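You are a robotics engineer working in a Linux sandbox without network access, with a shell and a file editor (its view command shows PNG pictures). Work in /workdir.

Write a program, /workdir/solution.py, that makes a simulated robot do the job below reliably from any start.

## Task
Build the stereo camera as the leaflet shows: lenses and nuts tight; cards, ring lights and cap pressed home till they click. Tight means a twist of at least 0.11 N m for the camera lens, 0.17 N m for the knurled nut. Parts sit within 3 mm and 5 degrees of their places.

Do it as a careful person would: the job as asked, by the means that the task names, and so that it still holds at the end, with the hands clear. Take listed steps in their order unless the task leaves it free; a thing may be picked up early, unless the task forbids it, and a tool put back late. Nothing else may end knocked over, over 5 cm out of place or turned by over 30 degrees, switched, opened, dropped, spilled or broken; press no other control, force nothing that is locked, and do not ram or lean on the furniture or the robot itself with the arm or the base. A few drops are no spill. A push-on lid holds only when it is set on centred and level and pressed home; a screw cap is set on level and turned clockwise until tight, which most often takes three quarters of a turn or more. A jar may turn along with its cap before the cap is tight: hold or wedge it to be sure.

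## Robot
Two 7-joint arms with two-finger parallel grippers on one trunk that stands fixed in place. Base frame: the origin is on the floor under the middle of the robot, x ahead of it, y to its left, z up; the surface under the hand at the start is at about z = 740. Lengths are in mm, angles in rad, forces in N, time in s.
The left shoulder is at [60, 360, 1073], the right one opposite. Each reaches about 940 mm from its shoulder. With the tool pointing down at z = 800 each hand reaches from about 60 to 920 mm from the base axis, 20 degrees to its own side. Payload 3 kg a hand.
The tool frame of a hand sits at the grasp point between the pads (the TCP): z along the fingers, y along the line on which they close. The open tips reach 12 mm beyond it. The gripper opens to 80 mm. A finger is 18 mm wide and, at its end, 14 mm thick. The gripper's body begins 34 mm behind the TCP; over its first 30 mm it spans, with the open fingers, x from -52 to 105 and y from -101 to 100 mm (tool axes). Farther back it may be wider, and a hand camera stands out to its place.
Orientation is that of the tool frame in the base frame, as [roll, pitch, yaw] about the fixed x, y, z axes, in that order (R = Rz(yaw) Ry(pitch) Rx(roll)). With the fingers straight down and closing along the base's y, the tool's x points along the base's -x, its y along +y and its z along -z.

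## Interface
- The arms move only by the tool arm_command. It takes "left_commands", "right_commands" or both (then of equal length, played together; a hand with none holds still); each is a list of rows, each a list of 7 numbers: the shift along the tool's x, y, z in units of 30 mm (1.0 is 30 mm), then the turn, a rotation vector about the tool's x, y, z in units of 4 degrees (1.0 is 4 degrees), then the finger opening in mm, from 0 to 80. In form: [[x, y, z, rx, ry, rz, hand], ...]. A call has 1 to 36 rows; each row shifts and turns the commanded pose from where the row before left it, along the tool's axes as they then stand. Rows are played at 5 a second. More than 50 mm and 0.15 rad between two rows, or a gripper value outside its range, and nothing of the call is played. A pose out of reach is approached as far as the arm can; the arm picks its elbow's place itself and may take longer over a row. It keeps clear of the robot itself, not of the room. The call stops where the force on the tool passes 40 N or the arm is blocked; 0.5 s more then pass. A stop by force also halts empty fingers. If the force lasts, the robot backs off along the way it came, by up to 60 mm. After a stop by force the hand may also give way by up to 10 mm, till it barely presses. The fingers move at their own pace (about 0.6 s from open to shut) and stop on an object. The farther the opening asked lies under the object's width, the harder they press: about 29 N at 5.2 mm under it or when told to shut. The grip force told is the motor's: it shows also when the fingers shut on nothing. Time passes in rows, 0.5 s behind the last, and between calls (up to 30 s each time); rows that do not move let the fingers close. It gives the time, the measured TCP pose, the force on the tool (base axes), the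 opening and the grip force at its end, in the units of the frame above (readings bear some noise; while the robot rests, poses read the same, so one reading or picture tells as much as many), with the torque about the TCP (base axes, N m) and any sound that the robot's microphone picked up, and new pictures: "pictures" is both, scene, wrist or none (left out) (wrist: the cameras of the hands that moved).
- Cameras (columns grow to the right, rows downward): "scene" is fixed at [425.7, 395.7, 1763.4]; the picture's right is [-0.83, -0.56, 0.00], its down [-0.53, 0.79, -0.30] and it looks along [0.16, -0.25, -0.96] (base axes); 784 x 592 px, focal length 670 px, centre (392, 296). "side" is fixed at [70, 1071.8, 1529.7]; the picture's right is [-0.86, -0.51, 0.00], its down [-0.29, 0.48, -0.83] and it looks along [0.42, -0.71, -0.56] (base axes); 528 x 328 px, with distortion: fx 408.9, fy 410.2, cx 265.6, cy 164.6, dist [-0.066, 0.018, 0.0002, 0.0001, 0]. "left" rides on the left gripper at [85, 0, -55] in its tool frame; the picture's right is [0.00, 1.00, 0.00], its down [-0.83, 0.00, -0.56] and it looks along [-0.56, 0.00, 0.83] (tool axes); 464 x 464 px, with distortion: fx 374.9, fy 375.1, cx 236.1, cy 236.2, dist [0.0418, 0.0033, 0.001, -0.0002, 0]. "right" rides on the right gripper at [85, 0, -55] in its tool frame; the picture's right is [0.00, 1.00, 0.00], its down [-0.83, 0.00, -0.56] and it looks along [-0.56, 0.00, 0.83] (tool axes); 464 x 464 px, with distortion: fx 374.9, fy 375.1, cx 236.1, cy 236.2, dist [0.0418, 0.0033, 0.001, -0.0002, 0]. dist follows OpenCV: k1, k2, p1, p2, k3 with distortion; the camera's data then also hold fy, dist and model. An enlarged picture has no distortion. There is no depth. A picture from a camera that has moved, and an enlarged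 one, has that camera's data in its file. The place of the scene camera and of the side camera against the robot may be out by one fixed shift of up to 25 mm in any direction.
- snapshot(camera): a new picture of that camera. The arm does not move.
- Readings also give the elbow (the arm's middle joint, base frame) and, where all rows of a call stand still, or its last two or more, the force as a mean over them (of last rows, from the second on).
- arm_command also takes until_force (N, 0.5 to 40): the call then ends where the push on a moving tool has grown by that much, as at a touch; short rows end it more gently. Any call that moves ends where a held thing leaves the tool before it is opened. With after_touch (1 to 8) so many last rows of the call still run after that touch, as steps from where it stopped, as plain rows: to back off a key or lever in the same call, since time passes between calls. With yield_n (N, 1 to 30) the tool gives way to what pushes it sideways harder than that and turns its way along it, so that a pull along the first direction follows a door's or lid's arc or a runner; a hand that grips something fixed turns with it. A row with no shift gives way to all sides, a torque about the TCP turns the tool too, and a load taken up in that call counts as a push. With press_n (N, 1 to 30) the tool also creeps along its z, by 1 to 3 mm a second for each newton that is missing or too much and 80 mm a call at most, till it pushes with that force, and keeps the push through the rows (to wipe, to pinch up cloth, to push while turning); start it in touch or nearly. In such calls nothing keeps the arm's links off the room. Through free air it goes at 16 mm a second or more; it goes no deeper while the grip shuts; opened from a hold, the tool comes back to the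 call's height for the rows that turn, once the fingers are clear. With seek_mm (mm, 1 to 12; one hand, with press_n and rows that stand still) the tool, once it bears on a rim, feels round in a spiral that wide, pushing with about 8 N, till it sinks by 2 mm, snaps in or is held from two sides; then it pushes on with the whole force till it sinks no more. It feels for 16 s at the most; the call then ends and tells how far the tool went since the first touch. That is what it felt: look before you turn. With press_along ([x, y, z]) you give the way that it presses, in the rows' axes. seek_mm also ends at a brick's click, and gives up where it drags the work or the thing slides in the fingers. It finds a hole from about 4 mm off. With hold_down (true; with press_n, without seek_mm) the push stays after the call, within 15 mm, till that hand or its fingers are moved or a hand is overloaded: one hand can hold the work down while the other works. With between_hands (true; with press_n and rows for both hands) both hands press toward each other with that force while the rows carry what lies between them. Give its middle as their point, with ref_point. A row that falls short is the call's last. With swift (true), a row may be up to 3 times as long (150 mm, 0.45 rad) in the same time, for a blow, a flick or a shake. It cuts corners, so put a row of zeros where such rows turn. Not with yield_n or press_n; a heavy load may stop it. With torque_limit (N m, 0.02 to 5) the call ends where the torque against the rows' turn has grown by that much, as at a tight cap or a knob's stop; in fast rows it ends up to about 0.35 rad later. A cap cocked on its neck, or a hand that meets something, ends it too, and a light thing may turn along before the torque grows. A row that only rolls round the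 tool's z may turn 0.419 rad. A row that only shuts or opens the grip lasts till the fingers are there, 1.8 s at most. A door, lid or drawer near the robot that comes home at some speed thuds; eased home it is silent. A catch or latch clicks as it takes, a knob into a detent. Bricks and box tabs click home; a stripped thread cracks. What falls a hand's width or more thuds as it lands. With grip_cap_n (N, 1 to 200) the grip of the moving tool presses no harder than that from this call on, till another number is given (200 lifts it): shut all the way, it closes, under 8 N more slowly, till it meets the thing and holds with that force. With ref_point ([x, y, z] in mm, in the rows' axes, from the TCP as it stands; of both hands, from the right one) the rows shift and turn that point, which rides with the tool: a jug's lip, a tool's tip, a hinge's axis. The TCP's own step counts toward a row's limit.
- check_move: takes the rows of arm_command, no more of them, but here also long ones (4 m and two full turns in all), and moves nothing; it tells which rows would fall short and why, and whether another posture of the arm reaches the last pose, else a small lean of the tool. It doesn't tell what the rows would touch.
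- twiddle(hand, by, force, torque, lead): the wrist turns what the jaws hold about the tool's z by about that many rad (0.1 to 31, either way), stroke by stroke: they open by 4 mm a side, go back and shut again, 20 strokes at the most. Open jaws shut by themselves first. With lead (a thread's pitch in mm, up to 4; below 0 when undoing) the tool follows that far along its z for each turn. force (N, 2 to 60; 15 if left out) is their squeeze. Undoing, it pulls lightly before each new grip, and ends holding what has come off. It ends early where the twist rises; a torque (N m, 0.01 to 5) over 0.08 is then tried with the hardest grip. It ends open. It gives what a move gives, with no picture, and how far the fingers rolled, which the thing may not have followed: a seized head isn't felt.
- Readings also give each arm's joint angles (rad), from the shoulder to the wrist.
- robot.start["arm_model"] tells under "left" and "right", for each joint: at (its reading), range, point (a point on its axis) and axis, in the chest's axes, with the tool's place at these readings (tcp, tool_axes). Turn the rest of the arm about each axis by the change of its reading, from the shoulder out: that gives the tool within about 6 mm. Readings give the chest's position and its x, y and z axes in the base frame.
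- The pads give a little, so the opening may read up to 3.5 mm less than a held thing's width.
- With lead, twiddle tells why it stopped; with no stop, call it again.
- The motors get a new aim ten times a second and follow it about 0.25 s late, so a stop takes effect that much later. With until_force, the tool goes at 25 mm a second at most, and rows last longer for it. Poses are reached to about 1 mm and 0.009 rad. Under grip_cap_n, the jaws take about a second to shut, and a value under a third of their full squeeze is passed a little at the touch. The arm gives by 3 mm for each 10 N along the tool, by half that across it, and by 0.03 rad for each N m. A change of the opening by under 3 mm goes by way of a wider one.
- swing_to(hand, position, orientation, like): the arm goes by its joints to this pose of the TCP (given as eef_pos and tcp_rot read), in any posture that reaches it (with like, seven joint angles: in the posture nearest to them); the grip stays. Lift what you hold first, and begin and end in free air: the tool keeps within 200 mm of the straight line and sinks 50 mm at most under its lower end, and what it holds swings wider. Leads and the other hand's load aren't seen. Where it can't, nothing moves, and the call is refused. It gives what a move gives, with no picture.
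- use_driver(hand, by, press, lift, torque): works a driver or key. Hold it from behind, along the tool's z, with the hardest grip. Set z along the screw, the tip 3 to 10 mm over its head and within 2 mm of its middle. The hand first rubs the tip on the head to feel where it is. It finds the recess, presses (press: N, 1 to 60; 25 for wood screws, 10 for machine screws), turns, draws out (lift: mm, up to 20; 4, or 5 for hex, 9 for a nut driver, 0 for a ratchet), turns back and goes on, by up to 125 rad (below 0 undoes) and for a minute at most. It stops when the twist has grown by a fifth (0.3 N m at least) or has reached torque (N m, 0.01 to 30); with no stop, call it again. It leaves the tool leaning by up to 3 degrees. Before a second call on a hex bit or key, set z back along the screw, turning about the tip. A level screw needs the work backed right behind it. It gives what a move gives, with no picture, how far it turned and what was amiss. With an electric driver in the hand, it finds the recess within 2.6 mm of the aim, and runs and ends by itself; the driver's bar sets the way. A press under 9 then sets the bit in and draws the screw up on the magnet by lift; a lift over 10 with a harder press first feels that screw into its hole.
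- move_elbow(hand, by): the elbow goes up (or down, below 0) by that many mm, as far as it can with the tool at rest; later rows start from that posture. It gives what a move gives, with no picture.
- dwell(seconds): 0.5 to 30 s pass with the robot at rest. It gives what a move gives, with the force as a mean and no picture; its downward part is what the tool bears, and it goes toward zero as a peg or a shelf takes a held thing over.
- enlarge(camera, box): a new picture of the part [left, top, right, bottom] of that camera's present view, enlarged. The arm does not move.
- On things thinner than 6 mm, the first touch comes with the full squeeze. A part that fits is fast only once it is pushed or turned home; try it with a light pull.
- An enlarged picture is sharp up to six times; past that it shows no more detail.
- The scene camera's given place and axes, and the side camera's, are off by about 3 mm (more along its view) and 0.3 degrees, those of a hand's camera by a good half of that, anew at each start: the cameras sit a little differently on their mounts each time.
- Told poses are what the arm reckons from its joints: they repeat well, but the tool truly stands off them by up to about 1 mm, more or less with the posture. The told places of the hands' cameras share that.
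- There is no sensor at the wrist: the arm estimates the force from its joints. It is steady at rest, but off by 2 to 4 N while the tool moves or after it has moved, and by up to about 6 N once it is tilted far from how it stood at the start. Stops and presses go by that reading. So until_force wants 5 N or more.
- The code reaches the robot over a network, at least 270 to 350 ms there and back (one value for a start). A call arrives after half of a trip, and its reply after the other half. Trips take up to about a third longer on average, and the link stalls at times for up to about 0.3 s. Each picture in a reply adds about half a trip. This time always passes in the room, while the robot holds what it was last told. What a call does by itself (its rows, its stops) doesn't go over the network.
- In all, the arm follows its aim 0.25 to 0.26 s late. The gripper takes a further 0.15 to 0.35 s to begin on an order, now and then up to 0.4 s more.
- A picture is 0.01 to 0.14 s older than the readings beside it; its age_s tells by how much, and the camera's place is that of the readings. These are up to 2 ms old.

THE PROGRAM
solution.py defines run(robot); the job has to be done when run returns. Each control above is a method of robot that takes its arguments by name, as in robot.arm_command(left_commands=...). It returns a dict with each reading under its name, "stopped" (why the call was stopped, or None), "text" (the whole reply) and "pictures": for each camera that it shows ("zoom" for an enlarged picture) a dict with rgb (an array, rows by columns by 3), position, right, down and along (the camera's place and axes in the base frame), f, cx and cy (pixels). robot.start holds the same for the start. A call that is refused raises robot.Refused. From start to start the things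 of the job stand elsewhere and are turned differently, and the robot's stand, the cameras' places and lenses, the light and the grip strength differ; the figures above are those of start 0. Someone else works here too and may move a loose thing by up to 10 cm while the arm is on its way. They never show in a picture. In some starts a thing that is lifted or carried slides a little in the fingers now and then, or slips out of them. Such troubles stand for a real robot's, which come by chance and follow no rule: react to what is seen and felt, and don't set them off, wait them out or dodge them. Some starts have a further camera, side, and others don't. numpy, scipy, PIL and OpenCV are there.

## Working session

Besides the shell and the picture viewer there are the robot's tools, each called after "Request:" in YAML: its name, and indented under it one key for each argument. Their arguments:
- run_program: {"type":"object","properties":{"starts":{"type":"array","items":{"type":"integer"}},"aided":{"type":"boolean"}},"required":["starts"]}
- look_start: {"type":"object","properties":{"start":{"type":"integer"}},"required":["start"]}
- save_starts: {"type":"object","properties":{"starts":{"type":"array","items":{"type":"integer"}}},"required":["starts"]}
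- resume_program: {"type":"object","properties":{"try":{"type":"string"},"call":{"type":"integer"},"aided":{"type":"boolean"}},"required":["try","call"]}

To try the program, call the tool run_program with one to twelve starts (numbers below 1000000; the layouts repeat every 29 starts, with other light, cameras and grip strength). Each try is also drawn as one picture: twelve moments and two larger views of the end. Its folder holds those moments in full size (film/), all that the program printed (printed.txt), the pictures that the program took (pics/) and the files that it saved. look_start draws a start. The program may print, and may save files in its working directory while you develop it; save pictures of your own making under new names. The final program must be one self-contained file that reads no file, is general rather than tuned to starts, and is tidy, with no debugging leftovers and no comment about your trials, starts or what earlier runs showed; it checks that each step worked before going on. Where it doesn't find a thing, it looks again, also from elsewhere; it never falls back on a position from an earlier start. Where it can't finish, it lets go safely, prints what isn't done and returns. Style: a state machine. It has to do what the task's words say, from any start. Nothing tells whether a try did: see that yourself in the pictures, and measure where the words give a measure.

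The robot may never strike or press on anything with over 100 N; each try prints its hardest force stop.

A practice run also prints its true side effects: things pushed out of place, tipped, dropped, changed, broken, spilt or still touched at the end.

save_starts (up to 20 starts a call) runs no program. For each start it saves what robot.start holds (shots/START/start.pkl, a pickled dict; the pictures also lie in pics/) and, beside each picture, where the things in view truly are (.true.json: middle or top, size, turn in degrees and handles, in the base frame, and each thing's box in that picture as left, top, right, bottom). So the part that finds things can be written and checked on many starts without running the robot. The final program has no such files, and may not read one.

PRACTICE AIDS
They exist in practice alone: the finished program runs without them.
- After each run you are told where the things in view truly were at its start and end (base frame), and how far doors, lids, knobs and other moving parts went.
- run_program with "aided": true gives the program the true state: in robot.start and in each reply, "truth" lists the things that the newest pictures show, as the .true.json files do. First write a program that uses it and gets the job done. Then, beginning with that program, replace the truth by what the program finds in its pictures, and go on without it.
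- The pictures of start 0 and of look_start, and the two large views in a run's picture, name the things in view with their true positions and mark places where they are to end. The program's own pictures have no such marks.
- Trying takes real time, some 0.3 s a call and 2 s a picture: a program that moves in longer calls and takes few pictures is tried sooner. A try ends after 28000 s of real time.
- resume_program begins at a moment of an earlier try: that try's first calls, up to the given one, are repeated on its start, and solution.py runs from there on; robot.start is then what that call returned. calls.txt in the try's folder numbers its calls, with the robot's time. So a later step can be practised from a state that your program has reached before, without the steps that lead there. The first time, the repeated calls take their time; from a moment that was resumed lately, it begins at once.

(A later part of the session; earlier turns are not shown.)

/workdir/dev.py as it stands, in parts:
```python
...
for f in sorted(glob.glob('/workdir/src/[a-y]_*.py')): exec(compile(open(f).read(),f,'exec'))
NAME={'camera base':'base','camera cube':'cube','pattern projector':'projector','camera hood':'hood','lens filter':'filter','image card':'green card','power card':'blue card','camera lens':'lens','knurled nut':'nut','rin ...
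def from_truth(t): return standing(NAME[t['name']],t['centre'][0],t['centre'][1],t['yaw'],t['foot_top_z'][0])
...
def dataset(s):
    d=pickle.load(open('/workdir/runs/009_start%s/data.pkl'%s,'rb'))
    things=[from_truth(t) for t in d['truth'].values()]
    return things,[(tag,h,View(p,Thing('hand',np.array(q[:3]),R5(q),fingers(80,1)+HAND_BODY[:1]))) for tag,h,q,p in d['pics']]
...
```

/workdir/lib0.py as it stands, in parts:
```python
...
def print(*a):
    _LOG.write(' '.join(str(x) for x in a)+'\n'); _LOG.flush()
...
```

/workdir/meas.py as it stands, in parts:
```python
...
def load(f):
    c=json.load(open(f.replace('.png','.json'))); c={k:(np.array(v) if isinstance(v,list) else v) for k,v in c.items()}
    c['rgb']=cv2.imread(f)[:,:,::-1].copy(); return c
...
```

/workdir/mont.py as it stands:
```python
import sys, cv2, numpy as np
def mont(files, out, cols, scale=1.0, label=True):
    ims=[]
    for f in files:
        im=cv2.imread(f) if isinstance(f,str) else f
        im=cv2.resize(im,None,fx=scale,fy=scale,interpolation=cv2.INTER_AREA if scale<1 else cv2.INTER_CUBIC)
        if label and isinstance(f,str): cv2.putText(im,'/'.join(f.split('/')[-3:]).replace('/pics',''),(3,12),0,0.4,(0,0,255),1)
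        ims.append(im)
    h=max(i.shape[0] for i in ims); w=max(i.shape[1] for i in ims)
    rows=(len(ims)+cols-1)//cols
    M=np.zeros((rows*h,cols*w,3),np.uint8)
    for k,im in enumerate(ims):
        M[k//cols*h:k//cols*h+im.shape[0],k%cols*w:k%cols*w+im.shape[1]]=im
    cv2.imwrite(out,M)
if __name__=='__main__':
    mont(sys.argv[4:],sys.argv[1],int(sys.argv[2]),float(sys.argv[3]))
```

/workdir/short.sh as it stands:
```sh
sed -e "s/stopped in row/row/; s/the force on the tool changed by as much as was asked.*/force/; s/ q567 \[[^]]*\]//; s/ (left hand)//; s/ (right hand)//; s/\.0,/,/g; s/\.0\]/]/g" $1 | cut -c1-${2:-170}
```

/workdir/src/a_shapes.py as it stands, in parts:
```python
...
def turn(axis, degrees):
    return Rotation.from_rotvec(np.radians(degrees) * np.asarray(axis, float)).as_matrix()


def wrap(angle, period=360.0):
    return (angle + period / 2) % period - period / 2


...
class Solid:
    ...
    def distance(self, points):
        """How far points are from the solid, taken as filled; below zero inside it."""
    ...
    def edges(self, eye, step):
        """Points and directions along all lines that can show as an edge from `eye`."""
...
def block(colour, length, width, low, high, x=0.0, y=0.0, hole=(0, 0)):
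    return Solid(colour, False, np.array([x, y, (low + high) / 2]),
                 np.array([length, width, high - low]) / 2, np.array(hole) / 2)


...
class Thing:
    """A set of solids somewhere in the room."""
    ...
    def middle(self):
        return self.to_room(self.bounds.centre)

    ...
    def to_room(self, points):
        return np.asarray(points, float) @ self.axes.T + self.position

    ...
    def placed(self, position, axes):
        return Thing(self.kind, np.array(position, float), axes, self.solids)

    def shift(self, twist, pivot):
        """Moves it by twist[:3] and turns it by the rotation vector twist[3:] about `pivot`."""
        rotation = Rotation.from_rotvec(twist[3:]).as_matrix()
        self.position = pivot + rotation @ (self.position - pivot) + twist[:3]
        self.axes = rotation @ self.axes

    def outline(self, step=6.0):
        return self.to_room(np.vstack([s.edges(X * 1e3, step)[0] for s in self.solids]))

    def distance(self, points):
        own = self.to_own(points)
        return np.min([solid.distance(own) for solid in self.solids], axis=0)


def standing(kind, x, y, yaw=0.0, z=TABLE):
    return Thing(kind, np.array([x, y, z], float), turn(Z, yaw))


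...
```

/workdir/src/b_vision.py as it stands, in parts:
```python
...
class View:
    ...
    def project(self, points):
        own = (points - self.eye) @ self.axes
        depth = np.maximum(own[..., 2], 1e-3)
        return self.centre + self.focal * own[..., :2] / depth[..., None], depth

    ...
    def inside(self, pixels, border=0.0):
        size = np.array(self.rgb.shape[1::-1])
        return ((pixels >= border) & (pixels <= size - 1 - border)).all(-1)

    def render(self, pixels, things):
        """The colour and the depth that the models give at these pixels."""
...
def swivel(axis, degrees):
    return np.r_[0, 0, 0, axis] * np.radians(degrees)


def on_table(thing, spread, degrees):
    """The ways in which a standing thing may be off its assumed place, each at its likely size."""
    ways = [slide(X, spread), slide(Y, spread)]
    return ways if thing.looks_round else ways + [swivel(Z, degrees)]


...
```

View /workdir/v/m.png

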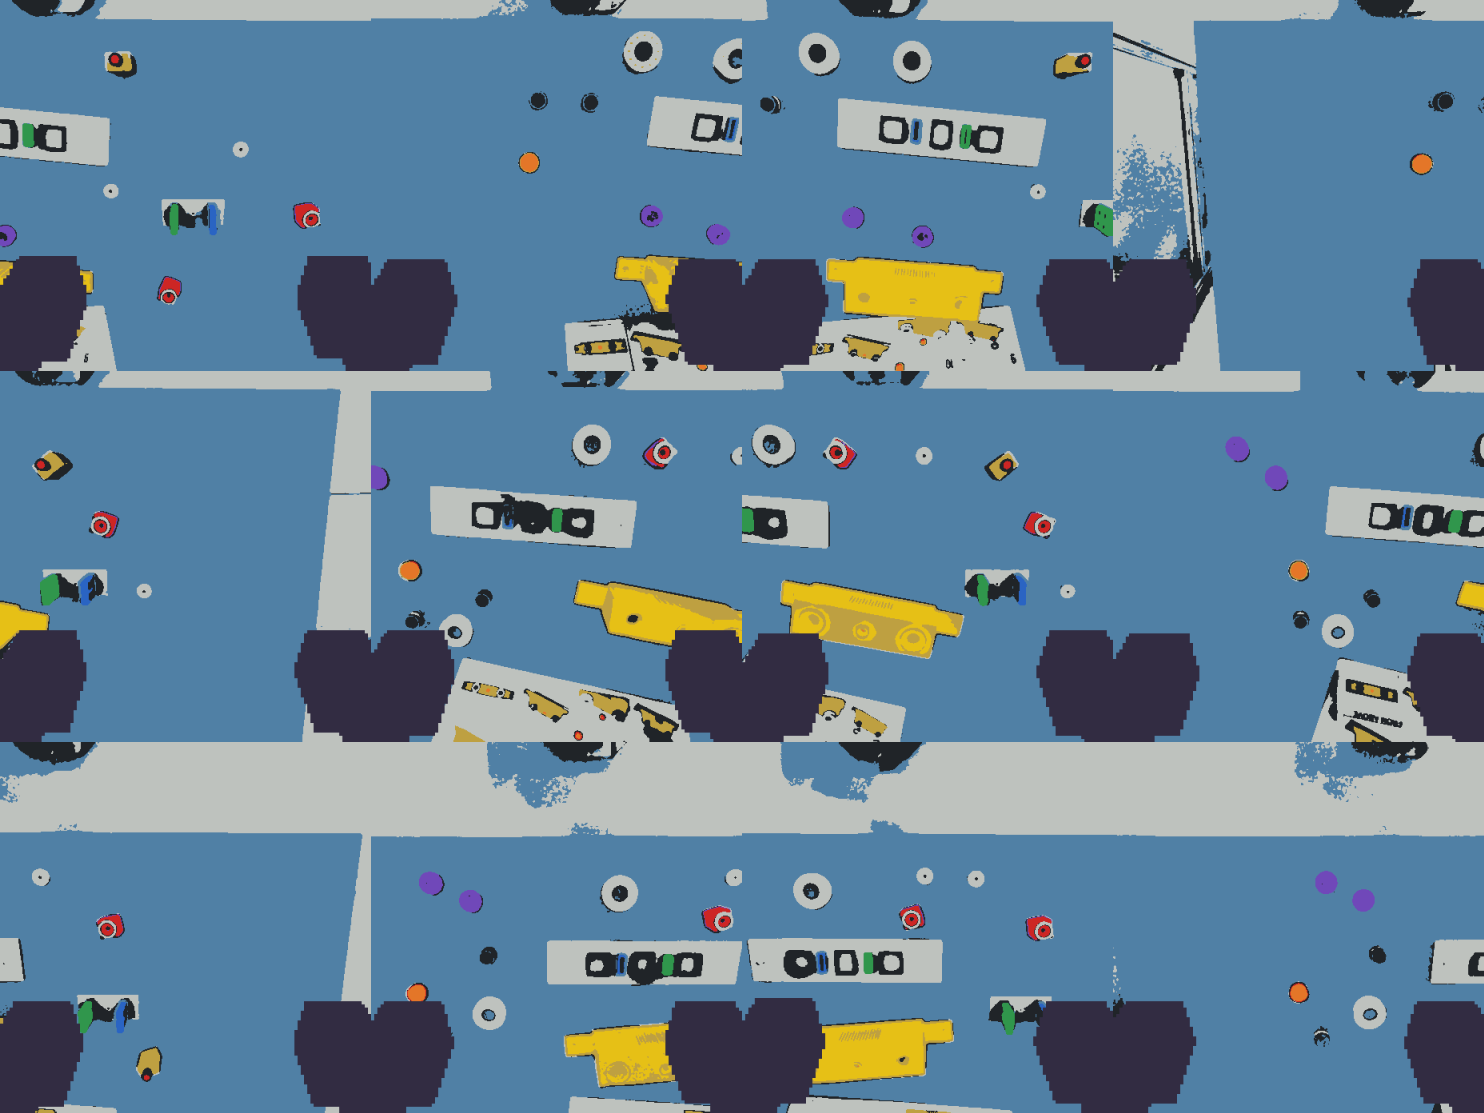

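```bash
cd /workdir; cat > src/c_survey.py <<'E'


# ---------------------------------------------------------------------------------------------
# Finding things on the table
# ---------------------------------------------------------------------------------------------

CELL = 4.0
GRID = np.dstack(np.meshgrid(np.arange(340, 1140, CELL), np.arange(-680, 840, CELL), indexing='ij'))
HIDDEN = -1
LEAFLET_WIDTH, LEAFLET_SLOPE, LEAFLET_HEIGHT = 410.0, 60.0, 270.0

# The colours told apart in wide views, each with the least share of its full depth that counts.
HUES = {'table': 0.9, 'grey': 1.0, 'red': 0.45, 'orange': 0.8, 'gold': 0.6, 'yellow': 0.7,
        'green': 0.6, 'blue': 0.9, 'purple': 0.55}
MARKS = {
    'base': ('grey', 'black', 'green', 'blue'), 'hood': ('yellow', 'gold'), 'green card': ('green',),
    'blue card': ('blue',), 'holder': ('grey', 'black'), 'ring light': ('grey',),
    'projector': ('gold', 'yellow'), 'cube': ('red',), 'filter': ('purple',), 'cap': ('orange',),
    'nut': ('grey',), 'lens': ('black',),
}
SYMMETRY = {'base': 360, 'holder': 180, 'hood': 180, 'green card': 180, 'blue card': 180,
            'projector': 180, 'cube': 90}


def is_any(labels, *colours):
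    return np.isin(labels, [COLOURS.index(name) for name in colours])


def sort_colours(view):
    """Labels each pixel with a colour, taking the table's blue as the measure of the light."""
    tones = view.tones
    bluish = (tones[..., 2] - tones[..., 0] > 0.3) & (tones[..., 1] - tones[..., 0] > 0.15)
    if bluish.mean() > 0.05:
        tones = tones - np.median(tones[bluish], axis=0) + TONES[0]
    chroma, misfits = np.diff(tones, axis=2), []
    for name, palest in HUES.items():
        hue = np.diff(TONES[COLOURS.index(name)])
        depth = np.clip(chroma @ hue / (hue @ hue), palest, 1.2)
        misfits.append(np.linalg.norm(chroma - depth[..., None] * hue, axis=2))
    labels = np.array([COLOURS.index(name) for name in HUES])[np.argmin(misfits, axis=0)]
    shade = cv2.morphologyEx(tones[..., 1], cv2.MORPH_BLACKHAT, np.ones((45, 45), np.uint8))
    dark = (shade * misfits[0] > 0.055) & (tones[..., 2] < TONES[0, 2] - 0.3)
    labels[dark & is_any(labels, 'table', 'grey', 'blue')] = COLOURS.index('black')
    return labels


def leaflet_board(foot, yaw, width):
    """The leaflet on its stand; it leans away from the robot along `yaw`."""
    length = LEAFLET_HEIGHT / np.sin(np.radians(LEAFLET_SLOPE))
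    return Thing('leaflet', np.array([*foot, TABLE]), turn(Z, yaw) @ turn(Y, 90 - LEAFLET_SLOPE),
                 [block('white', 40, width, 0, length, x=20)])


class Survey:
    """Wide views of the table, and the search for things in them."""

    def __init__(self, views):
        self.views, self.labels = views, [sort_colours(view) for view in views]
        for view, labels in zip(self.views, self.labels):
            coarse = np.dstack(np.meshgrid(*[np.arange(2, n, 4) for n in labels.shape[::-1]]))
            hand = is_any(view.render(coarse.reshape(-1, 2), [])[0], 'hand')
            hand = cv2.dilate(hand.reshape(coarse.shape[:2]).astype(np.uint8), np.ones((3, 3)))
            labels[cv2.resize(hand, labels.shape[::-1], interpolation=cv2.INTER_NEAREST) > 0] = HIDDEN

    def explain(self, thing):
        """Blanks out a thing that has been found, so that it is not taken for another."""
        for view, labels in zip(self.views, self.labels):
            mask = np.zeros(labels.shape, np.uint8)
            for solid in thing.solids:
                pixels, depth = view.project(thing.to_room(solid.edges(X * 1e3, 4.0)[0]))
                if (depth > 20).any():
                    cv2.fillConvexPoly(mask, cv2.convexHull(pixels[depth > 20].astype(np.int32)), 1)
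            labels[cv2.dilate(mask, np.ones((5, 5))) > 0] = HIDDEN

    def share(self, colours, z):
        """For each cell of the grid at height z, the share of views that show these colours."""
        marked, seen = np.zeros((2, *GRID.shape[:2]), np.float32)
        for view, labels in zip(self.views, self.labels):
            pixels = view.project(np.dstack([GRID, np.full(GRID.shape[:2], z)]))[0]
            masks = np.dstack([is_any(labels, *colours), labels != HIDDEN])
            flat = cv2.remap(cv2.blur(masks.astype(np.float32), (3, 3)),
                             pixels.clip(-9, 9999).astype(np.float32), None, cv2.INTER_LINEAR)
            marked, seen = marked + flat[..., 0], seen + flat[..., 1]
        return marked / np.maximum(seen, 0.5)

    def spots(self, model, count):
        """The likeliest places and turns for a thing, judged by its colours alone."""
        share = self.share(MARKS[model.kind], model.middle[2])
        length, width = np.ptp(model.outline(), axis=0)[:2] / 2
        is_long = length > 50
        if not is_long:
            length = width = (length + width) / 2 + 1
        size = int((length + 20) / CELL)
        cells = np.dstack(np.meshgrid(*[np.arange(-size, size + 1) * CELL] * 2, indexing='ij'))
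        yaws, answers = np.arange(0, 180, 5) if is_long else [0], []
        for yaw in yaws:
            own = np.abs(cells @ turn(Z, yaw)[:2, :2])
            off = (own - [length, width]).max(2) if is_long else np.linalg.norm(own, axis=2) - length
            core, rim = off < 0, (off > 5) & (off < 20)
            kernel = core / core.sum() - 0.9 * rim / rim.sum()
            answers.append(cv2.filter2D(share, -1, kernel.astype(np.float32)))
        best, which = np.max(answers, axis=0), np.argmax(answers, axis=0)
        for _ in range(count):
            cell = np.unravel_index(best.argmax(), best.shape)
            if best[cell] < 0.1:
                return
            yield GRID[cell], yaws[which[cell]] if is_long else None
            best[np.linalg.norm(GRID - GRID[cell], axis=2) < 22] = 0

    def best_view(self, thing, scene):
        """The view that shows the thing most fully and largest."""
        def merit(view):
            pixels, depth = view.project(thing.outline(10.0))
            free = view.inside(pixels, 6) & (view.render(pixels, scene)[1] > depth - 15)
            return free.mean() ** 4 * view.focal / np.linalg.norm(thing.middle - view.eye)
        return max(self.views, key=merit)

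    def colour_match(self, thing):
        """How well the views show the thing's main colour on it and table around it."""
        main = max(thing.solids, key=lambda s: np.prod(s.half) * (s.colour != 'black')).colour
        main = 'black' if thing.kind == 'lens' else main
        inner, outer = [], []
        for view, labels in zip(self.views, self.labels):
            corners = view.project(thing.outline())[0]
            margin = 10 * view.focal / np.linalg.norm(thing.middle - view.eye)
            pixels = np.linspace(corners.min(0) - margin, corners.max(0) + margin, 40)
            pixels = np.dstack(np.meshgrid(*pixels.T)).reshape(-1, 2)
            pixels = pixels[view.inside(pixels)]
            seen = labels[tuple(np.rint(pixels[:, ::-1]).astype(int).T)]
            colour = view.render(pixels, [thing])[0][seen != HIDDEN]
            marked = is_any(seen[seen != HIDDEN], *MARKS[thing.kind])
            inner += list(marked[is_any(colour, main)])
            outer += list(marked[is_any(colour, 'table')])
        if min(len(inner), len(outer)) < 15:
            return 0.0
        return float(np.clip((np.mean(inner) - 1.5 * np.mean(outer)) / 0.6, 0, 1))

    def confirm(self, thing, scene, spread, degrees):
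        """Fits a thing in its best view and tells how well its edges match."""
        view = self.best_view(thing, scene)
        score, count = fit([view], [thing], scene, on_table(thing, spread, degrees))
        return score * min(1.0, count / (150 if thing.bounds.half[0] > 100 else 20))

    def find(self, model, wanted, scene):
        """Up to `wanted` further things that rest as `model` does, each with how sure it is."""
        found = []
        for place, yaw in self.spots(model, wanted + 3):
            period = SYMMETRY.get(model.kind, 360) if model.axes[2, 2] > 0.9 else 360
            if yaw is not None:
                yaws, spread, degrees = np.arange(yaw, yaw + period, 180), 9, 2.5
            else:
                yaws, spread, degrees = [0] if model.looks_round else range(0, period, 30), 6, 8
            tries = []
            for angle in yaws:
                thing = model.placed(model.position + [*(place - model.middle[:2]), 0], model.axes)
                thing.shift(swivel(Z, angle), thing.middle)
                tries.append((self.confirm(thing, scene, spread, degrees), thing))
            score, thing = max(tries, key=lambda item: item[0])
            found.append((self.colour_match(thing) * np.sqrt(score), thing))
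            found.sort(key=lambda item: -item[0])
            found = [item for k, item in enumerate(found) if all(
                item[1].distance(other.middle[None])[0] > 6 for _, other in found[:k])]
            if sum(sure > 0.8 for sure, _ in found) >= wanted:
                break
        return found[:wanted]

    def leaflet(self):
        """The leaflet, found by the line where its paper meets the table."""
        paper = self.share(('grey',), TABLE) > 0.6
        table = self.share(('table',), TABLE) > 0.6
        wide = cv2.blur(paper.astype(np.float32), (15, 15)) > 0.5
        points = GRID[np.roll(table, 2, 0) & paper & np.roll(wide, -7, 0) & (GRID[..., 0] > 820)]
        lines = [(yaw, x, own[np.abs(own[:, 0] - x) < 5, 1])
                 for yaw in np.arange(-30, 30.1, 1.0) for own in [points @ turn(Z, yaw)[:2, :2]]
                 for x in np.unique(np.round(own[:, 0] / CELL) * CELL)]
        yaw, x, along = max(lines, key=lambda line: len(line[2]), default=(0, 0, []))
        if len(along) < 15:
            return None
        foot = turn(Z, yaw)[:2, :2] @ [x - 2, (along.min() + along.max()) / 2]
        return leaflet_board(foot, yaw, max(np.ptp(along), 2 * LEAFLET_WIDTH - np.ptp(along)))
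E
cat > t3.py <<'E'
from dev import *
COUNT={'base':1,'hood':1,'green card':1,'blue card':1,'holder':1,'ring light':2,'projector':1,'cube':2,'filter':2,'cap':1,'nut':2,'lens':2}
ims=[]
for s in (1,2,3,4,6,8,11,16):
    T,P=dataset(s); t0=time.time()
    S=Survey([v for tag,h,v in P if tag=='survey'])
    T.append(standing('holder',*np.mean([t.position[:2] for t in T if 'card' in t.kind],0),90))
    scene=[]; out=[]
    for k,n in COUNT.items():
        if k=='green card':
            L=S.leaflet()
            if L: S.explain(L)
        F=S.find(standing(k,0,0,0,745 if 'card' in k else 740),n+1,scene)
        for i,(sure,t) in enumerate(F):
            u=min([u for u in T if u.kind==k],key=lambda u:np.linalg.norm(u.position-t.position)); e=np.linalg.norm(u.position-t.position)
            dy=wrap(t.yaw-u.yaw,SYMMETRY.get(k,.001))
            if i<n or sure>.15: out.append(('(' if i>=n else '')+'%s %.2f'%(k[:4],sure)+(' e%.0f'%e if e>4.5 else '')+(' y%.0f'%dy if abs(dy)>4 else ''))
            if sure>.4 and i<n: scene.append(t); S.explain(t)
    print(s,round(time.time()-t0,1),len(scene),'; '.join(out),'| leaf',L and (L.position.round(),round(L.yaw),round(L.bounds.half[1]*2)))
    if s in(3,8,11): ims+=[np.array(list(PALETTE.values()),np.uint8)[:,::-1][l] for l in S.labels]
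mont(ims,'v/m.png',4,.7)
E
python t3.py
```

```text
1 4.1 16 base 0.91; hood 0.73; gree 0.85; blue 0.99; (blue 0.25 e33 y26; hold 0.33 e1038 y90; ring 1.00; ring 0.98; proj 0.50; cube 0.89; cube 0.77; filt 0.97; filt 0.93; cap 0.98; nut 0.94; nut 0.92; (nut 0.31 e100; lens 0.57; lens 0.50; (lens 0.18 e564 | leaf (array([932., 224., 740.]), 16, 421)
2 3.7 16 base 0.97; (base 0.39 e592 y179; hood 0.83; gree 0.84; (gree 0.19 e24 y53; blue 0.90; hold 0.92; (hold 0.82 e434 y-90; ring 1.00; ring 0.99; proj 0.89; cube 0.87; cube 0.78; filt 0.97; filt 0.96; cap 1.00; nut 0.97; nut 0.96; (nut 0.21 e418; lens 0.42; lens 0.35 | leaf (array([919., 268., 740.]), -1, 628)
3 3.9 15 base 0.90; hood 0.71; gree 0.84; blue 0.98; hold 0.50 e1032 y-90; ring 1.00; ring 1.00; proj 0.68; cube 0.89; cube 0.89; filt 0.98; filt 0.90; cap 1.00; nut 0.94; nut 0.29 e343; (nut 0.28 e123; lens 0.50; lens 0.37; (lens 0.21 e589 | leaf (array([927., 118., 740.]), 6, 414)
4 3.7 17 base 0.97; (base 0.28 e579 y180; hood 0.80; gree 0.86; blue 0.98; hold 0.89; (hold 0.82 e433 y90; ring 1.00; ring 0.96; proj 0.91; cube 0.89; cube 0.83; filt 0.98; filt 0.98; cap 1.00; nut 0.98; nut 0.93; (nut 0.37 e388; lens 0.78; lens 0.60 | leaf (array([985.,  66., 740.]), -4, 415)
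6 3.9 16 base 0.97; hood 0.77 e5; gree 0.90; (gree 0.17 e19 y-87; blue 0.91; hold 0.94; (hold 0.72 e1033 y-89; ring 0.99 e5; ring 0.92 e5; (ring 0.35 e331; proj 0.85; cube 0.86; cube 0.79; filt 0.96; filt 0.93; cap 0.94; nut 1.00; nut 0.41 e514; (nut 0.17 e890; lens 0.43; lens 0.36; (lens 0.22 e467 | leaf (array([923., 102., 740.]), -4, 415)
8 3.7 16 base 0.86; (base 0.51 e881 y94; hood 0.63; gree 0.78; blue 0.88; hold 0.81; (hold 0.30 e480 y90; ring 0.89; ring 0.74; proj 0.59; cube 0.87; cube 0.48 y4; filt 0.88; filt 0.74; cap 0.85; nut 0.95; nut 0.16 e536; lens 0.44; lens 0.43; (lens 0.26 e339 | leaf (array([ 898., -149.,  740.]), -15, 583)
11 4.0 17 base 0.97; hood 0.81; gree 0.87; blue 0.94; hold 0.89; (hold 0.79 e434 y-89; ring 0.91; ring 0.80; proj 0.92 y8; cube 0.89; cube 0.88 y4; filt 0.86; filt 0.85; cap 0.96; nut 0.98; nut 0.91; (nut 0.26 e504; lens 0.55; lens 0.41 | leaf (array([1015.,   -6.,  740.]), -6, 712)
16 3.5 17 base 0.94; hood 0.78; gree 0.92; (gree 0.18 e17 y-89; blue 1.00; hold 0.91; ring 0.88; ring 0.85; (ring 0.59 e469; proj 0.75; cube 0.86; cube 0.85; filt 0.95; filt 0.81; cap 0.96; nut 0.93; nut 0.91; (nut 0.43 e488; lens 0.51; lens 0.42; (lens 0.34 e563 | leaf None
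```

```bash
cd /workdir; python - <<'E'
s=open('src/c_survey.py').read()
s=s.replace('''            labels[cv2.resize(hand, labels.shape[::-1], interpolation=cv2.INTER_NEAREST) > 0] = HIDDEN
''','''            labels[cv2.resize(hand, labels.shape[::-1], interpolation=cv2.INTER_NEAREST) > 0] = HIDDEN
        self.tabletop = self._tabletop()

    def _tabletop(self):
        """The cells of the grid that lie within the outline of the table."""
        bare = (self.share(('table',), TABLE) > 0.6).astype(np.uint8)
        bare = cv2.morphologyEx(bare, cv2.MORPH_OPEN, np.ones((7, 7), np.uint8))
        patches = cv2.findContours(bare, cv2.RETR_EXTERNAL, cv2.CHAIN_APPROX_SIMPLE)[0]
        if patches:
            cv2.fillConvexPoly(bare, cv2.convexHull(max(patches, key=cv2.contourArea)), 2)
        return cv2.erode(bare, np.ones((5, 5), np.uint8)) == 2
''')
s=s.replace("best, which = np.max(answers, axis=0), np.argmax(answers, axis=0)","best, which = np.max(answers, axis=0) * self.tabletop, np.argmax(answers, axis=0)")
s=s.replace("""'blue card': ('blue',), 'holder': ('grey', 'black'), 'ring light': ('grey',),
    'projector': ('gold', 'yellow'), 'cube': ('red',), 'filter': ('purple',), 'cap': ('orange',),
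    'nut': ('grey',), 'lens': ('black',),""","""'blue card': ('blue',), 'ring light': ('grey',), 'projector': ('gold', 'yellow'),
    'cube': ('red',), 'filter': ('purple',), 'cap': ('orange',), 'nut': ('grey',), 'lens': ('black',),""")
s=s.replace("""SYMMETRY = {'base': 360, 'holder': 180, 'hood': 180, 'green card': 180, 'blue card': 180,
            'projector': 180, 'cube': 90}""","""SYMMETRY = {'base': 360, 'hood': 180, 'green card': 180, 'blue card': 180, 'projector': 180, 'cube': 90}""")
open('src/c_survey.py','w').write(s)
s=open('t3.py').read()
s=s.replace("'holder':1,","").replace("        F=S.find","        if k=='ring light':\n            H=standing('holder',*np.mean([t.position[:2] for t in scene if 'card' in t.kind],0),90); out.append('H %.2f'%S.confirm(H,scene,3,3)); S.explain(H); scene.append(H)\n        F=S.find").replace("sure>.4","sure>.3")
open('t3.py','w').write(s)
E
python t3.py
```

```text
1 3.7 17 base 0.91; hood 0.73; gree 0.85; blue 0.99; (blue 0.25 e33 y26; H 0.81; ring 1.00; ring 0.98; (ring 0.21 e726; proj 0.50; cube 0.89; cube 0.77; filt 0.97; filt 0.93; cap 0.98; nut 0.94; nut 0.92; (nut 0.47 e357; lens 0.57; lens 0.50; (lens 0.17 e548 | leaf (array([932., 224., 740.]), 16, 421)
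2 3.5 17 base 0.97; hood 0.83; gree 0.84; (gree 0.19 e24 y53; blue 0.90; H 0.84; ring 1.00; ring 0.99; proj 0.89; cube 0.87; cube 0.78; filt 0.97; filt 0.96; cap 1.00; nut 0.97; nut 0.96; lens 0.42; lens 0.35 | leaf (array([919., 268., 740.]), -1, 628)
3 3.9 17 base 0.90; hood 0.71; gree 0.84; blue 0.98; H 0.83; ring 1.00; ring 1.00; (ring 0.34 e551; proj 0.68; cube 0.89; cube 0.89; filt 0.98; filt 0.90; cap 1.00; nut 0.94 e5; nut 0.94; (nut 0.41 e552; lens 0.50; lens 0.37 | leaf (array([927., 118., 740.]), 6, 414)
4 3.7 17 base 0.97; hood 0.80; gree 0.86; blue 0.98; H 0.80; ring 1.00; ring 0.96; proj 0.91; cube 0.89; cube 0.83; filt 0.98; filt 0.98; cap 1.00; nut 0.98; nut 0.93; (nut 0.45 e541; lens 0.78; lens 0.60 | leaf (array([985.,  66., 740.]), -4, 415)
6 3.9 17 base 0.97; hood 0.77 e5; gree 0.90; (gree 0.17 e19 y-87; blue 0.91; H 0.88; ring 0.99 e5; ring 0.92 e5; (ring 0.35 e331; proj 0.85; cube 0.86; cube 0.79; filt 0.96; filt 0.93; cap 0.94; nut 1.00; nut 0.99; (nut 0.42 e900; lens 0.43; lens 0.36; (lens 0.27 e462 | leaf (array([923., 102., 740.]), -4, 415)
8 3.7 17 base 0.86; hood 0.63; gree 0.78; blue 0.88; H 0.65; ring 0.89; ring 0.74; proj 0.59; cube 0.87; cube 0.48 y4; filt 0.88; filt 0.74; cap 0.85; nut 0.95; nut 0.95; lens 0.44; lens 0.43; (lens 0.15 e278 | leaf (array([ 898., -149.,  740.]), -15, 583)
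11 4.1 17 base 0.97; hood 0.81; gree 0.87; blue 0.94; H 0.80; ring 0.91; ring 0.80; proj 0.92 y8; cube 0.89; cube 0.88 y4; filt 0.86; filt 0.85; cap 0.96; nut 0.98; nut 0.91; (nut 0.43 e449; lens 0.55; lens 0.41 | leaf (array([1015.,   -6.,  740.]), -6, 712)
16 3.9 17 base 0.94; hood 0.78; gree 0.92; (gree 0.18 e17 y-89; blue 1.00; H 0.84; ring 0.88; ring 0.85; (ring 0.71 e471; proj 0.75; cube 0.86; cube 0.85; filt 0.95; filt 0.81; cap 0.96; nut 0.93; nut 0.91; (nut 0.43 e488; lens 0.51; lens 0.42 | leaf None
```

```bash
cd /workdir; grep -n -i -A14 "lens" exp2.py | head -70; ls runs/007_start0 runs/008_start0; bash short.sh runs/007_start0/log.txt 200 | head -60
```

```text
28:        pick2(R,'camera lens',(605,-233),766,0,46); R.above(U(75),826,170); R.to(z=805,step=3).run('touch',until_force=6)
29:        names=('camera lens','base')
30-        for i in range(6):
31-            R.to(yaw=-70,turn=20,z=R.q[2]-.3); quiet(R,*names,grip_cap_n=4 if i>2 else 200)
32-            R.hold(1,38).to(yaw=170,turn=23).hold().hold(1,0).hold(2).run('back',grip_cap_n=4 if i>1 else 200)
33-        if v==5: tighten(R,90,38,names,caps=(4,8,14,200,200))
34-        else:
35-            R.hold(1,38).to(yaw=60,turn=23).hold().run('back',grip_cap_n=200)
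36-            for tq in (.11,.15,.2,.3,.45,.7):
37-                r=robot.twiddle(hand='right',by=.6,force=15,torque=tq,lead=.75); R.show('twiddle %g'%tq,r); log(r['text'][-400:]); R.tr(*names)
38-        return
39-    pick2(L,'hood',(774,221),804,67,72,up=905); L.above(U(0),836,BY); L.to(z=810,step=4).run('touch',until_force=8); L.rel(72,900)
40-    if v==3:
41-        L.to(450,500,1000).run()
42-        pick2(R,'filter',(702,-49),756,0,50); R.above(U(-75),860,0); R.to(z=835,step=3).run('touch',until_force=6); R.rel(50); R.tr('filter','hood')
43-        pick2(R,'light',(491,-152),753,0,70); R.above(U(-75),870,0); robot.enlarge(camera='right',box=[126,200,346,420]); R.to(z=830,step=3).run('touch',until_force=6); R.tr('light')
runs/007_start0:
calls.txt
film
film.png
log.txt
pics
printed.txt
solution.py

runs/008_start0:
calls.txt
film
film.png
log.txt
pics
printed.txt
solution.py
at grasp t 108.6 [590.7, 381.5, 764.5] F [-0.3, -1.5, 1.5] T [0.15, 0.03, 0.21] w 45.8 0.1 []
grasped t 110.9 [590.7, 381.5, 764.7] F [-0.5, -1.66, 1.7] T [0.31, -0.05, 0.14] w 29.7 28.8 []
lifted t 112.6 [590.6, 381.8, 784.7] F [0.5, -0.8, -1.4] T [0.24, 0.14, -0.04] w 29.7 29.3 []
up t 114.5 [590.8, 382, 879.8] F [0.45, -1.5, -0.29] T [0.38, 0.13, 0.07] w 29.7 29.0 []
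  settle t 119.6 [557.1, 105.7, 800.1] F [-0.71, -1.48, -0.69] T [0.27, -0.15, -0.02] w 29.7 29.0 []
touch t 123.0 [557, 105.3, 776.8] F [-1.2, -0.3, -0.1] T [-0.03, 0.01, -0.01] w 29.7 29.4 ["row 10: force
released t 125.0 [557, 105.3, 776.8] F [-1.47, 0.01, -0.27] T [0.04, -0.05, -0.04] w 45.8 0.1 []
   truth camera cube [557, 106, 771] 179.0 0 [752, 790] {}
   truth camera cube [844, 499, 759] -112.0 0 [740, 778] {}
at grasp t 135.2 [604.5, -233.3, 766.2] F [0.6, 1.1, 2.4] T [0.03, 0.08, 0.03] w 46.0 0.0 []
grasped t 137.6 [604.5, -233.3, 766.2] F [-0.05, 0.93, 2.08] T [0.06, 0.03, -0.06] w 29.2 28.7 []
lifted t 139.3 [605.2, -233.1, 785.8] F [-1.3, 0.4, -1] T [0.15, -0.14, -0.21] w 29.2 29.4 []
up t 141.2 [604.8, -232.6, 879.7] F [-2.04, 0.2, -0.74] T [0.18, -0.36, -0.13] w 29.2 28.9 []
  settle t 158.0 [557.1, 105.8, 830.4] F [0.11, 1.29, 0.84] T [-0.01, 0.07, -0.01] w 29.2 29.0 []
touch t 160.9 [557.5, 105.6, 813.6] F [0.2, 0.1, 1.8] T [0.14, -0.02, -0.09] w 29.2 28.4 ["row 7: force
press t 162.9 [557.5, 105.6, 813.5] F [0.23, -0.48, 4.53] T [0.11, 0.03, -0.03] w 29.2 28.8 []
   truth lens filter [802, -45, 747] -93.0 0 [740, 754] {}
   truth lens filter [702, -49, 747] 156.0 0 [740, 754] {}
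   truth camera lens [558, 106, 803] 24.0 0 [787, 818] {}
   truth camera lens [752, -197, 755] 3.0 0 [740, 771] {}
t: 162.9
left_eef_pos: [500.1, 399.8, 1000.9]
left_tcp_rot: [3.136, 0, -3.138]
left_wrist_force: [0.7, -2.3, 0.2]
left_mean force: [0.76, -2.39, 0.19]
left_wrist_torque: [0.05, 0.14, 0.07]
left_grip_width: 79.8
left_grip_force: 0.1
left_joint angles: [0.869, -0.374, -0.946, 2.499, -0.393, 0.906, 0.209]
left_elbow: [66, 456.8, 1385]
right_eef_pos: [557.5, 105.6, 813.5]
right_tcp_rot: [-3.14, 0.003, -1.595]
right_wrist_force: [0.1, -0.2, 5.2]
right_mean force: [0.23, -0.48, 4.53]
right_wrist_torque: [0.11, 0.03, -0.03]
right_grip_width: 29.2
right_grip_force: 28.8
right_joint angles: [0.298, 0.834, 0.527, 1.642, -0.538, 0.812, -0.487]
right_elbow: [316.8, -236.9, 1231.8]
right joints allow a turn about the tool's z of: [3.316, -3.316]
chest position: [0.1, -0, 1072.7]
chest axes: [[1, 0, 0.0001], [0, 1, 0], [-0.0001, 0, 1]]
turn t 165.3 [557.3, 105.5, 813.5] F [-0.5, 0.66, 5.57] T [0.03, -0.07, 0] w 29.2 28.8 []
turn t 167.2 [557.1, 105.6, 813.4] F [-0.72, 0.46, 4.18] T [0.08, -0.07, -0.03] w 29.2 28.7 []
turn t 169.1 [557, 105.6, 813.4] F [-0.73, 2.27, 4.24] T [-0.16, -0.11, -0.03] w 29.2 29.0 []
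turn t 170.9 [556.9, 105.9, 813.4] F [-3.07, 2.17, 4.46] T [-0.18, -0.3, -0.06] w 29.2 29.0 []
   truth camera base [559, 181, 752] 89.0 0 [740, 765] {}
   truth lens filter [802, -45, 747] -93.0 0 [740, 754] {}
   truth lens filter [702, -49, 747] 156.0 0 [740, 754] {}
   truth camera lens [558, 106, 803] -56.0 0 [787, 818] {}
   truth camera lens [752, -197, 755] 3.0 0 [740, 771] {}
twiddle t 188.6 [557.1, 105.5, 813.4] F [0.19, 0.04, -0.98] T [0.19, 0.05, 0.05] w 45.3 0.1 ['fingers rolled: 3.002', 'strokes: 3']
[-3.136, 0.003, 2.388]
   truth camera base [559, 181, 752] 89.0 0 [740, 765] {}
   truth camera lens [557, 106, 802] 132.0 0 [787, 818] {}
   truth camera lens [752, -197, 755] 3.0 0 [740, 771] {}
twiddle t 214.0 [557, 105.5, 813] F [-1.8, 1.53, 1.17] T [-0.13, -0.17, -0.07] w 45.3 0.0 ['fingers rolled: 3.002', 'strokes: 3']
[-3.14, -0.005, 2.529]
   truth camera base [559, 181, 752] 89.0 0 [740, 765] {}
   truth camera lens [557, 106, 802] -38.0 0 [787, 818] {}
```

```bash
cd /workdir; cat solution.py | tail -45; bash short.sh runs/013_start0/log.txt 190 | tail -32; python - <<'E'
import pickle
st=pickle.load(open('shots/0/start.pkl','rb')); print(list(st)); print(st['arm_model']['left'] if not isinstance(st['arm_model']['left'],dict) else {k:v for k,v in st['arm_model']['left'].items()})
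E
```

```text
        A.hold(1,wopen).to(yaw=hi).hold().run('back')
        A.hold(1,0).hold(3); quiet(A,*names,grip_cap_n=cap)
        for i in range(n):
            A.to(yaw=A.q[3]-step,turn=4).hold(); quiet(A,*names)
    A.hold(1,wopen); quiet(A,*names)

def run(robot):
    v={494:0,464:1,481:2,557:3,542:4,493:5}[int(robot.start['left_eef_pos'][0])]
    L=Arm(robot,'left'); R=Arm(robot,'right'); names=('nut','base')
    if v==1:
        for val in (0.004,0.0004,0.006,0.014,-0.024):
            r=robot.arm_command(right_commands=[[0,0,val,0,0,val*10,80]]*34+[[0]*6+[80]]*2); log('round',val,val*34*30,r['right_eef_pos'],r['right_tcp_rot'])
        pick2(L,'nut',(572,481),753,60,40)
        L.above(U(141)+[.5,0],800,100); L.to(z=770,step=3).run('touch',until_force=6); L.tr('nut')
        L.to(yaw=-20).run('turn',press_n=4); L.tr('nut'); L.to(z=772)
        L.rows=[]; L.q[2]=L.r.dwell(seconds=.5)['left_eef_pos'][2]; L.hold(1,32).to(z=772).run('z')
        for k in range(8):
            L.hold(1,32).to(yaw=100,turn=23).hold(1,0).hold(2).to(yaw=-140,turn=23).hold(); quiet(L,*names,grip_cap_n=200 if k<7 else 3)
        for k in range(3):
            L.hold(1,32).to(yaw=0,turn=23).hold(1,0).hold(2).to(yaw=-60,turn=6).hold(); quiet(L,*names,grip_cap_n=3)
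        L.hold(1,32).to(yaw=60,turn=23).run('back',grip_cap_n=200)
        for tq in (.05,.08,.11,.14,.17,.2,.25,.3,.4):
            r=robot.twiddle(hand='left',by=.5,force=min(42,tq*150),torque=tq); log(tq,[l for l in r['text'].split('\n') if l.startswith(('fing','stro','stop','heard'))]); L.tr('nut')
        return
    pick2(L,'hood',(774,221),804,67,72,up=905); L.above(U(0),836,BY); L.to(z=810,step=4).run('touch',until_force=8); L.rel(72,900)
    tilt=-27; mid=BY-180
    pick2(L,'nut',(572,481),756,-90,40,tilt)
    L.above(U(141)+[.5,0],800,mid+35,tilt)
    L.to(z=770,step=3).run('touch',until_force=6); L.tr('nut')
    L.to(yaw=mid-35).run('turn',press_n=4); L.tr('nut')
    z0=L.q[2]
    L.hold(1,32).to(yaw=mid+35,turn=21).hold(1,0).to(yaw=mid-35,turn=21).hold()
    quiet(L,*names,swift=True)
    L.hold(1,31).to(yaw=mid,z=775).hold(); quiet(L,*names)
    c=L.q[:2].copy(); e=down(mid)[:2,0]; y=down(mid)[:2,1]; c0=c.copy(); c=c+e*2
    half,side,n,hold,per={0:(7,4.3,7,1,4),2:(8,4.3,8,0,6),3:(9,5,18,0,9),4:(10,4.6,7,0,4),5:(7,3.8,7,0,6)}[v]
    for k in range(28//per+1):
        for i in range(per):
            L.to(*(c-e*half+y*side),step=99).to(*(c+e*half+y*side),step=n).hold(hold).to(*(c+e*half-y*side),step=99).to(*(c-e*half-y*side),step=n).hold(hold)
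        quiet(L,*names)
    L.to(*c0).hold(); quiet(L,*names)
    for k in range(4):
        L.hold(1,32).to(yaw=mid+30,turn=21).hold(1,0).run('back',swift=True)
        L.to(yaw=mid-30,turn=6); quiet(L,*names)
    L.hold(1,32).to(yaw=mid).to(z=800); quiet(L,*names)
picked 8 t 7.2 [774.1, 221.3, 906.2] 66.8 F [-0.9, -1.3, -2.2] T [0.27, 0.04, 0.17] w 53.8 29.3 []
above 7 t 9.6 [558.4, 181.7, 836.5] 88.8 F [-0.2, -1.3, -1] T [0.06, 0.06, 0.08] w 53.8 29.0 []
touch 7 t 11.4 [558.9, 180.5, 825.6] 88.8 F [0.4, -2.5, -0.9] T [0.24, 0.02, 0] w 53.8 29.2 ["row 5: force
released 3 t 13.2 [559.2, 181.2, 900.8] 88.8 F [-0.4, -0.3, -0.2] T [0.02, -0.1, 0.03] w 72.0 0.1 []
look 11 t 16.2 [572.1, 481.6, 890.9] -90.3 F [-1, -2.2, -0.1] T [0.09, 0.01, -0.03] w 39.8 0.1 []
over 5 t 18.7 [571.8, 481.8, 782] -90.1 F [-0.7, -1.5, -1] T [0.07, 0.02, 0] w 39.8 0.0 []
picked 9 t 21.9 [571.9, 481.5, 881.5] -90.1 F [-0.8, -1.8, -0.6] T [0.13, 0.12, 0.01] w 23.9 29.0 []
above 6 t 24.2 [562.2, 322.4, 801.5] -56.3 F [-0.6, 0.6, -0.1] T [-0.09, -0.06, -0.05] w 23.7 28.8 []
touch 10 t 26.8 [562.4, 323.3, 779.8] -56.4 F [-0.2, -2.1, -0.3] T [0.31, 0.11, 0.05] w 23.7 28.8 ["row 9: force
    truth [('ed nut', [563, 322, 771], 167, 0, 763.0), ('ed nut', [659, 308, 748], -15, 0, 740.0)]
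turn 9 t 30.0 [563, 323.1, 779.6] -126.4 F [1, -3.3, 7.2] T [0.37, -0.06, -0.12] w 23.7 29.2 []
    truth [('ed nut', [562, 322, 771], 97, 0, 763.0), ('ed nut', [659, 308, 748], -15, 0, 740.0)]
    35.5 yaw -126.3 z 778.3 Tz -0.23 F [-3.2, -5.5, 1.1] w 24.2 28.6 [('base', [558, 181, 752], 89.0), (' nut', [561, 321, 771], 26.0)] []
    38.4 yaw -91.2 z 773.5 Tz 0.23 F [-1, -1.2, 0.9] w 31.3 0.1 [('base', [558, 181, 752], 89.0), (' nut', [561, 321, 771], 25.0)] []
    45.8 yaw -91.3 z 774.3 Tz -0.08 F [1.3, 1.5, 0] w 31.5 1.0 [('base', [559, 181, 752], 89.0), (' nut', [562, 321, 770], 178.0)] []
    53.2 yaw -91.3 z 774.0 Tz 0.15 F [1.5, -0.9, -0.2] w 31.5 1.0 [('base', [558, 181, 752], 89.0), (' nut', [561, 321, 769], -4.0)] []
    60.7 yaw -91.3 z 773.5 Tz 0.05 F [-0.7, -1.7, 0.8] w 31.5 0.9 [('base', [559, 181, 752], 89.0), (' nut', [561, 321, 769], 144.0)] []
    68.2 yaw -91.3 z 774.0 Tz 0.02 F [-0.2, -1.9, 0.8] w 31.5 0.8 [('base', [559, 182, 752], 89.0), (' nut', [562, 322, 768], -71.0)] []
    75.7 yaw -91.3 z 773.8 Tz 0.12 F [2, -1, 0] w 31.5 1.1 [('base', [558, 182, 752], 89.0), (' nut', [561, 322, 768], 79.0)] []
    83.1 yaw -91.3 z 774.1 Tz -0.3 F [3.7, -3, -1] w 31.7 1.8 [('base', [558, 182, 752], 89.0), (' nut', [562, 322, 767], -109.0)] []
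    90.5 yaw -91.3 z 773.8 Tz -0.05 F [-0.1, -1.2, -2.5] w 31.5 0.7 [('base', [559, 182, 752], 89.0), (' nut', [562, 322, 767], 73.0)] []
    98.0 yaw -91.3 z 773.4 Tz -0.1 F [-0.3, -0.5, -0.6] w 31.3 0.7 [('base', [558, 182, 752], 89.0), (' nut', [562, 322, 766], -157.0)] []
    99.3 yaw -91.3 z 773.2 Tz -0.03 F [-0.1, -2, -0.5] w 31.3 0.1 [('base', [558, 182, 752], 89.0), (' nut', [562, 322, 766], -157.0)] []
back 4 t 101.4 [562.2, 323, 774.6] -61.2 F [-0.5, -2.5, 2.7] T [0.2, -0.11, -0.11] w 24.2 29.3 []
    104.3 yaw -121.4 z 774.4 Tz 0.02 F [-1.7, -2, 3.1] w 24.2 28.8 [('base', [559, 182, 752], 89.0), (' nut', [562, 322, 766], 143.0)] []
back 5 t 107.3 [562.4, 323.3, 774.2] -61.2 F [-0.1, -2.2, 0.8] T [0.48, -0.06, -0.09] w 24.2 29.2 []
    110.2 yaw -121.4 z 773.9 Tz -0.19 F [-2.7, -1.7, 1] w 24.2 29.3 [('base', [558, 182, 752], 89.0), (' nut', [561, 322, 766], 82.0)] []
back 5 t 112.8 [562.2, 323.1, 774.6] -61.4 F [0.7, -2.4, 2.1] T [0.34, 0.36, -0.1] w 23.9 29.3 []
    115.7 yaw -121.5 z 774.4 Tz -0.04 F [-2.2, -3.6, 4.2] w 23.9 29.2 [('base', [559, 182, 752], 89.0), (' nut', [562, 322, 766], 21.0)] []
back 5 t 119.0 [562, 323.2, 774] -61.0 F [0, -0.8, -0.1] T [0.32, 0.13, 0.14] w 24.2 29.0 []
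    121.8 yaw -121.2 z 773.8 Tz 0.02 F [-1.5, 0.5, -0.2] w 24.2 29.5 [('base', [558, 182, 752], 89.0), (' nut', [561, 322, 765], -38.0)] []
    124.5 yaw -91.3 z 798.5 Tz -0.21 F [-0.7, -1.8, -0.1] w 32.2 0.0 [('base', [558, 182, 752], 89.0), (' nut', [561, 322, 765], -38.0)] []
['stopped', 'text', 't', 'left_eef_pos', 'left_tcp_rot', 'left_wrist_force', 'left_wrist_torque', 'left_grip_width', 'left_grip_force', 'left_joint angles', 'left_elbow', 'right_eef_pos', 'right_tcp_rot', 'right_wrist_force', 'right_wrist_torque', 'right_grip_width', 'right_grip_force', 'right_joint angles', 'right_elbow', 'chest position', 'chest axes', 'pictures', 'arm_model']
{'at': [0.02775, -0.307, 0.01379, 2.47645, 0.00454, 0.97162, 0.0377], 'range': [[-2.86234, 2.86234], [-1.72788, 1.72788], [-2.86234, 2.86234], [0.10472, 3.03687], [-2.86234, 2.86234], [-0.57596, 3.12414], [-3.64774, 2.07694]], 'point': [[60.0, 360.0, 0.0], [60.0, 360.0, 0.0], [-35.4, 362.6, 301.2], [43.1, 359.3, 326.2], [406.6, 345.1, 177.9], [406.6, 345.1, 177.9], [494.5, 341.8, 70.9]], 'axis': [[0.0, 0.0, -1.0], [0.0277, 0.9996, 0.0], [0.302, -0.0084, -0.9533], [0.0408, 0.9992, 0.0042], [-0.8255, 0.0314, 0.5636], [0.0383, 0.9993, 0.0004], [-0.0004, -0.0004, 1.0]], 'slides': [False, False, False, False, False, False, False], 'tcp': [494.6, 341.8, -29.1], 'tool_axes': [[-1.0, 0.0005, -0.0004], [0.0005, 1.0, 0.0004], [0.0004, 0.0004, -1.0]]}
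```

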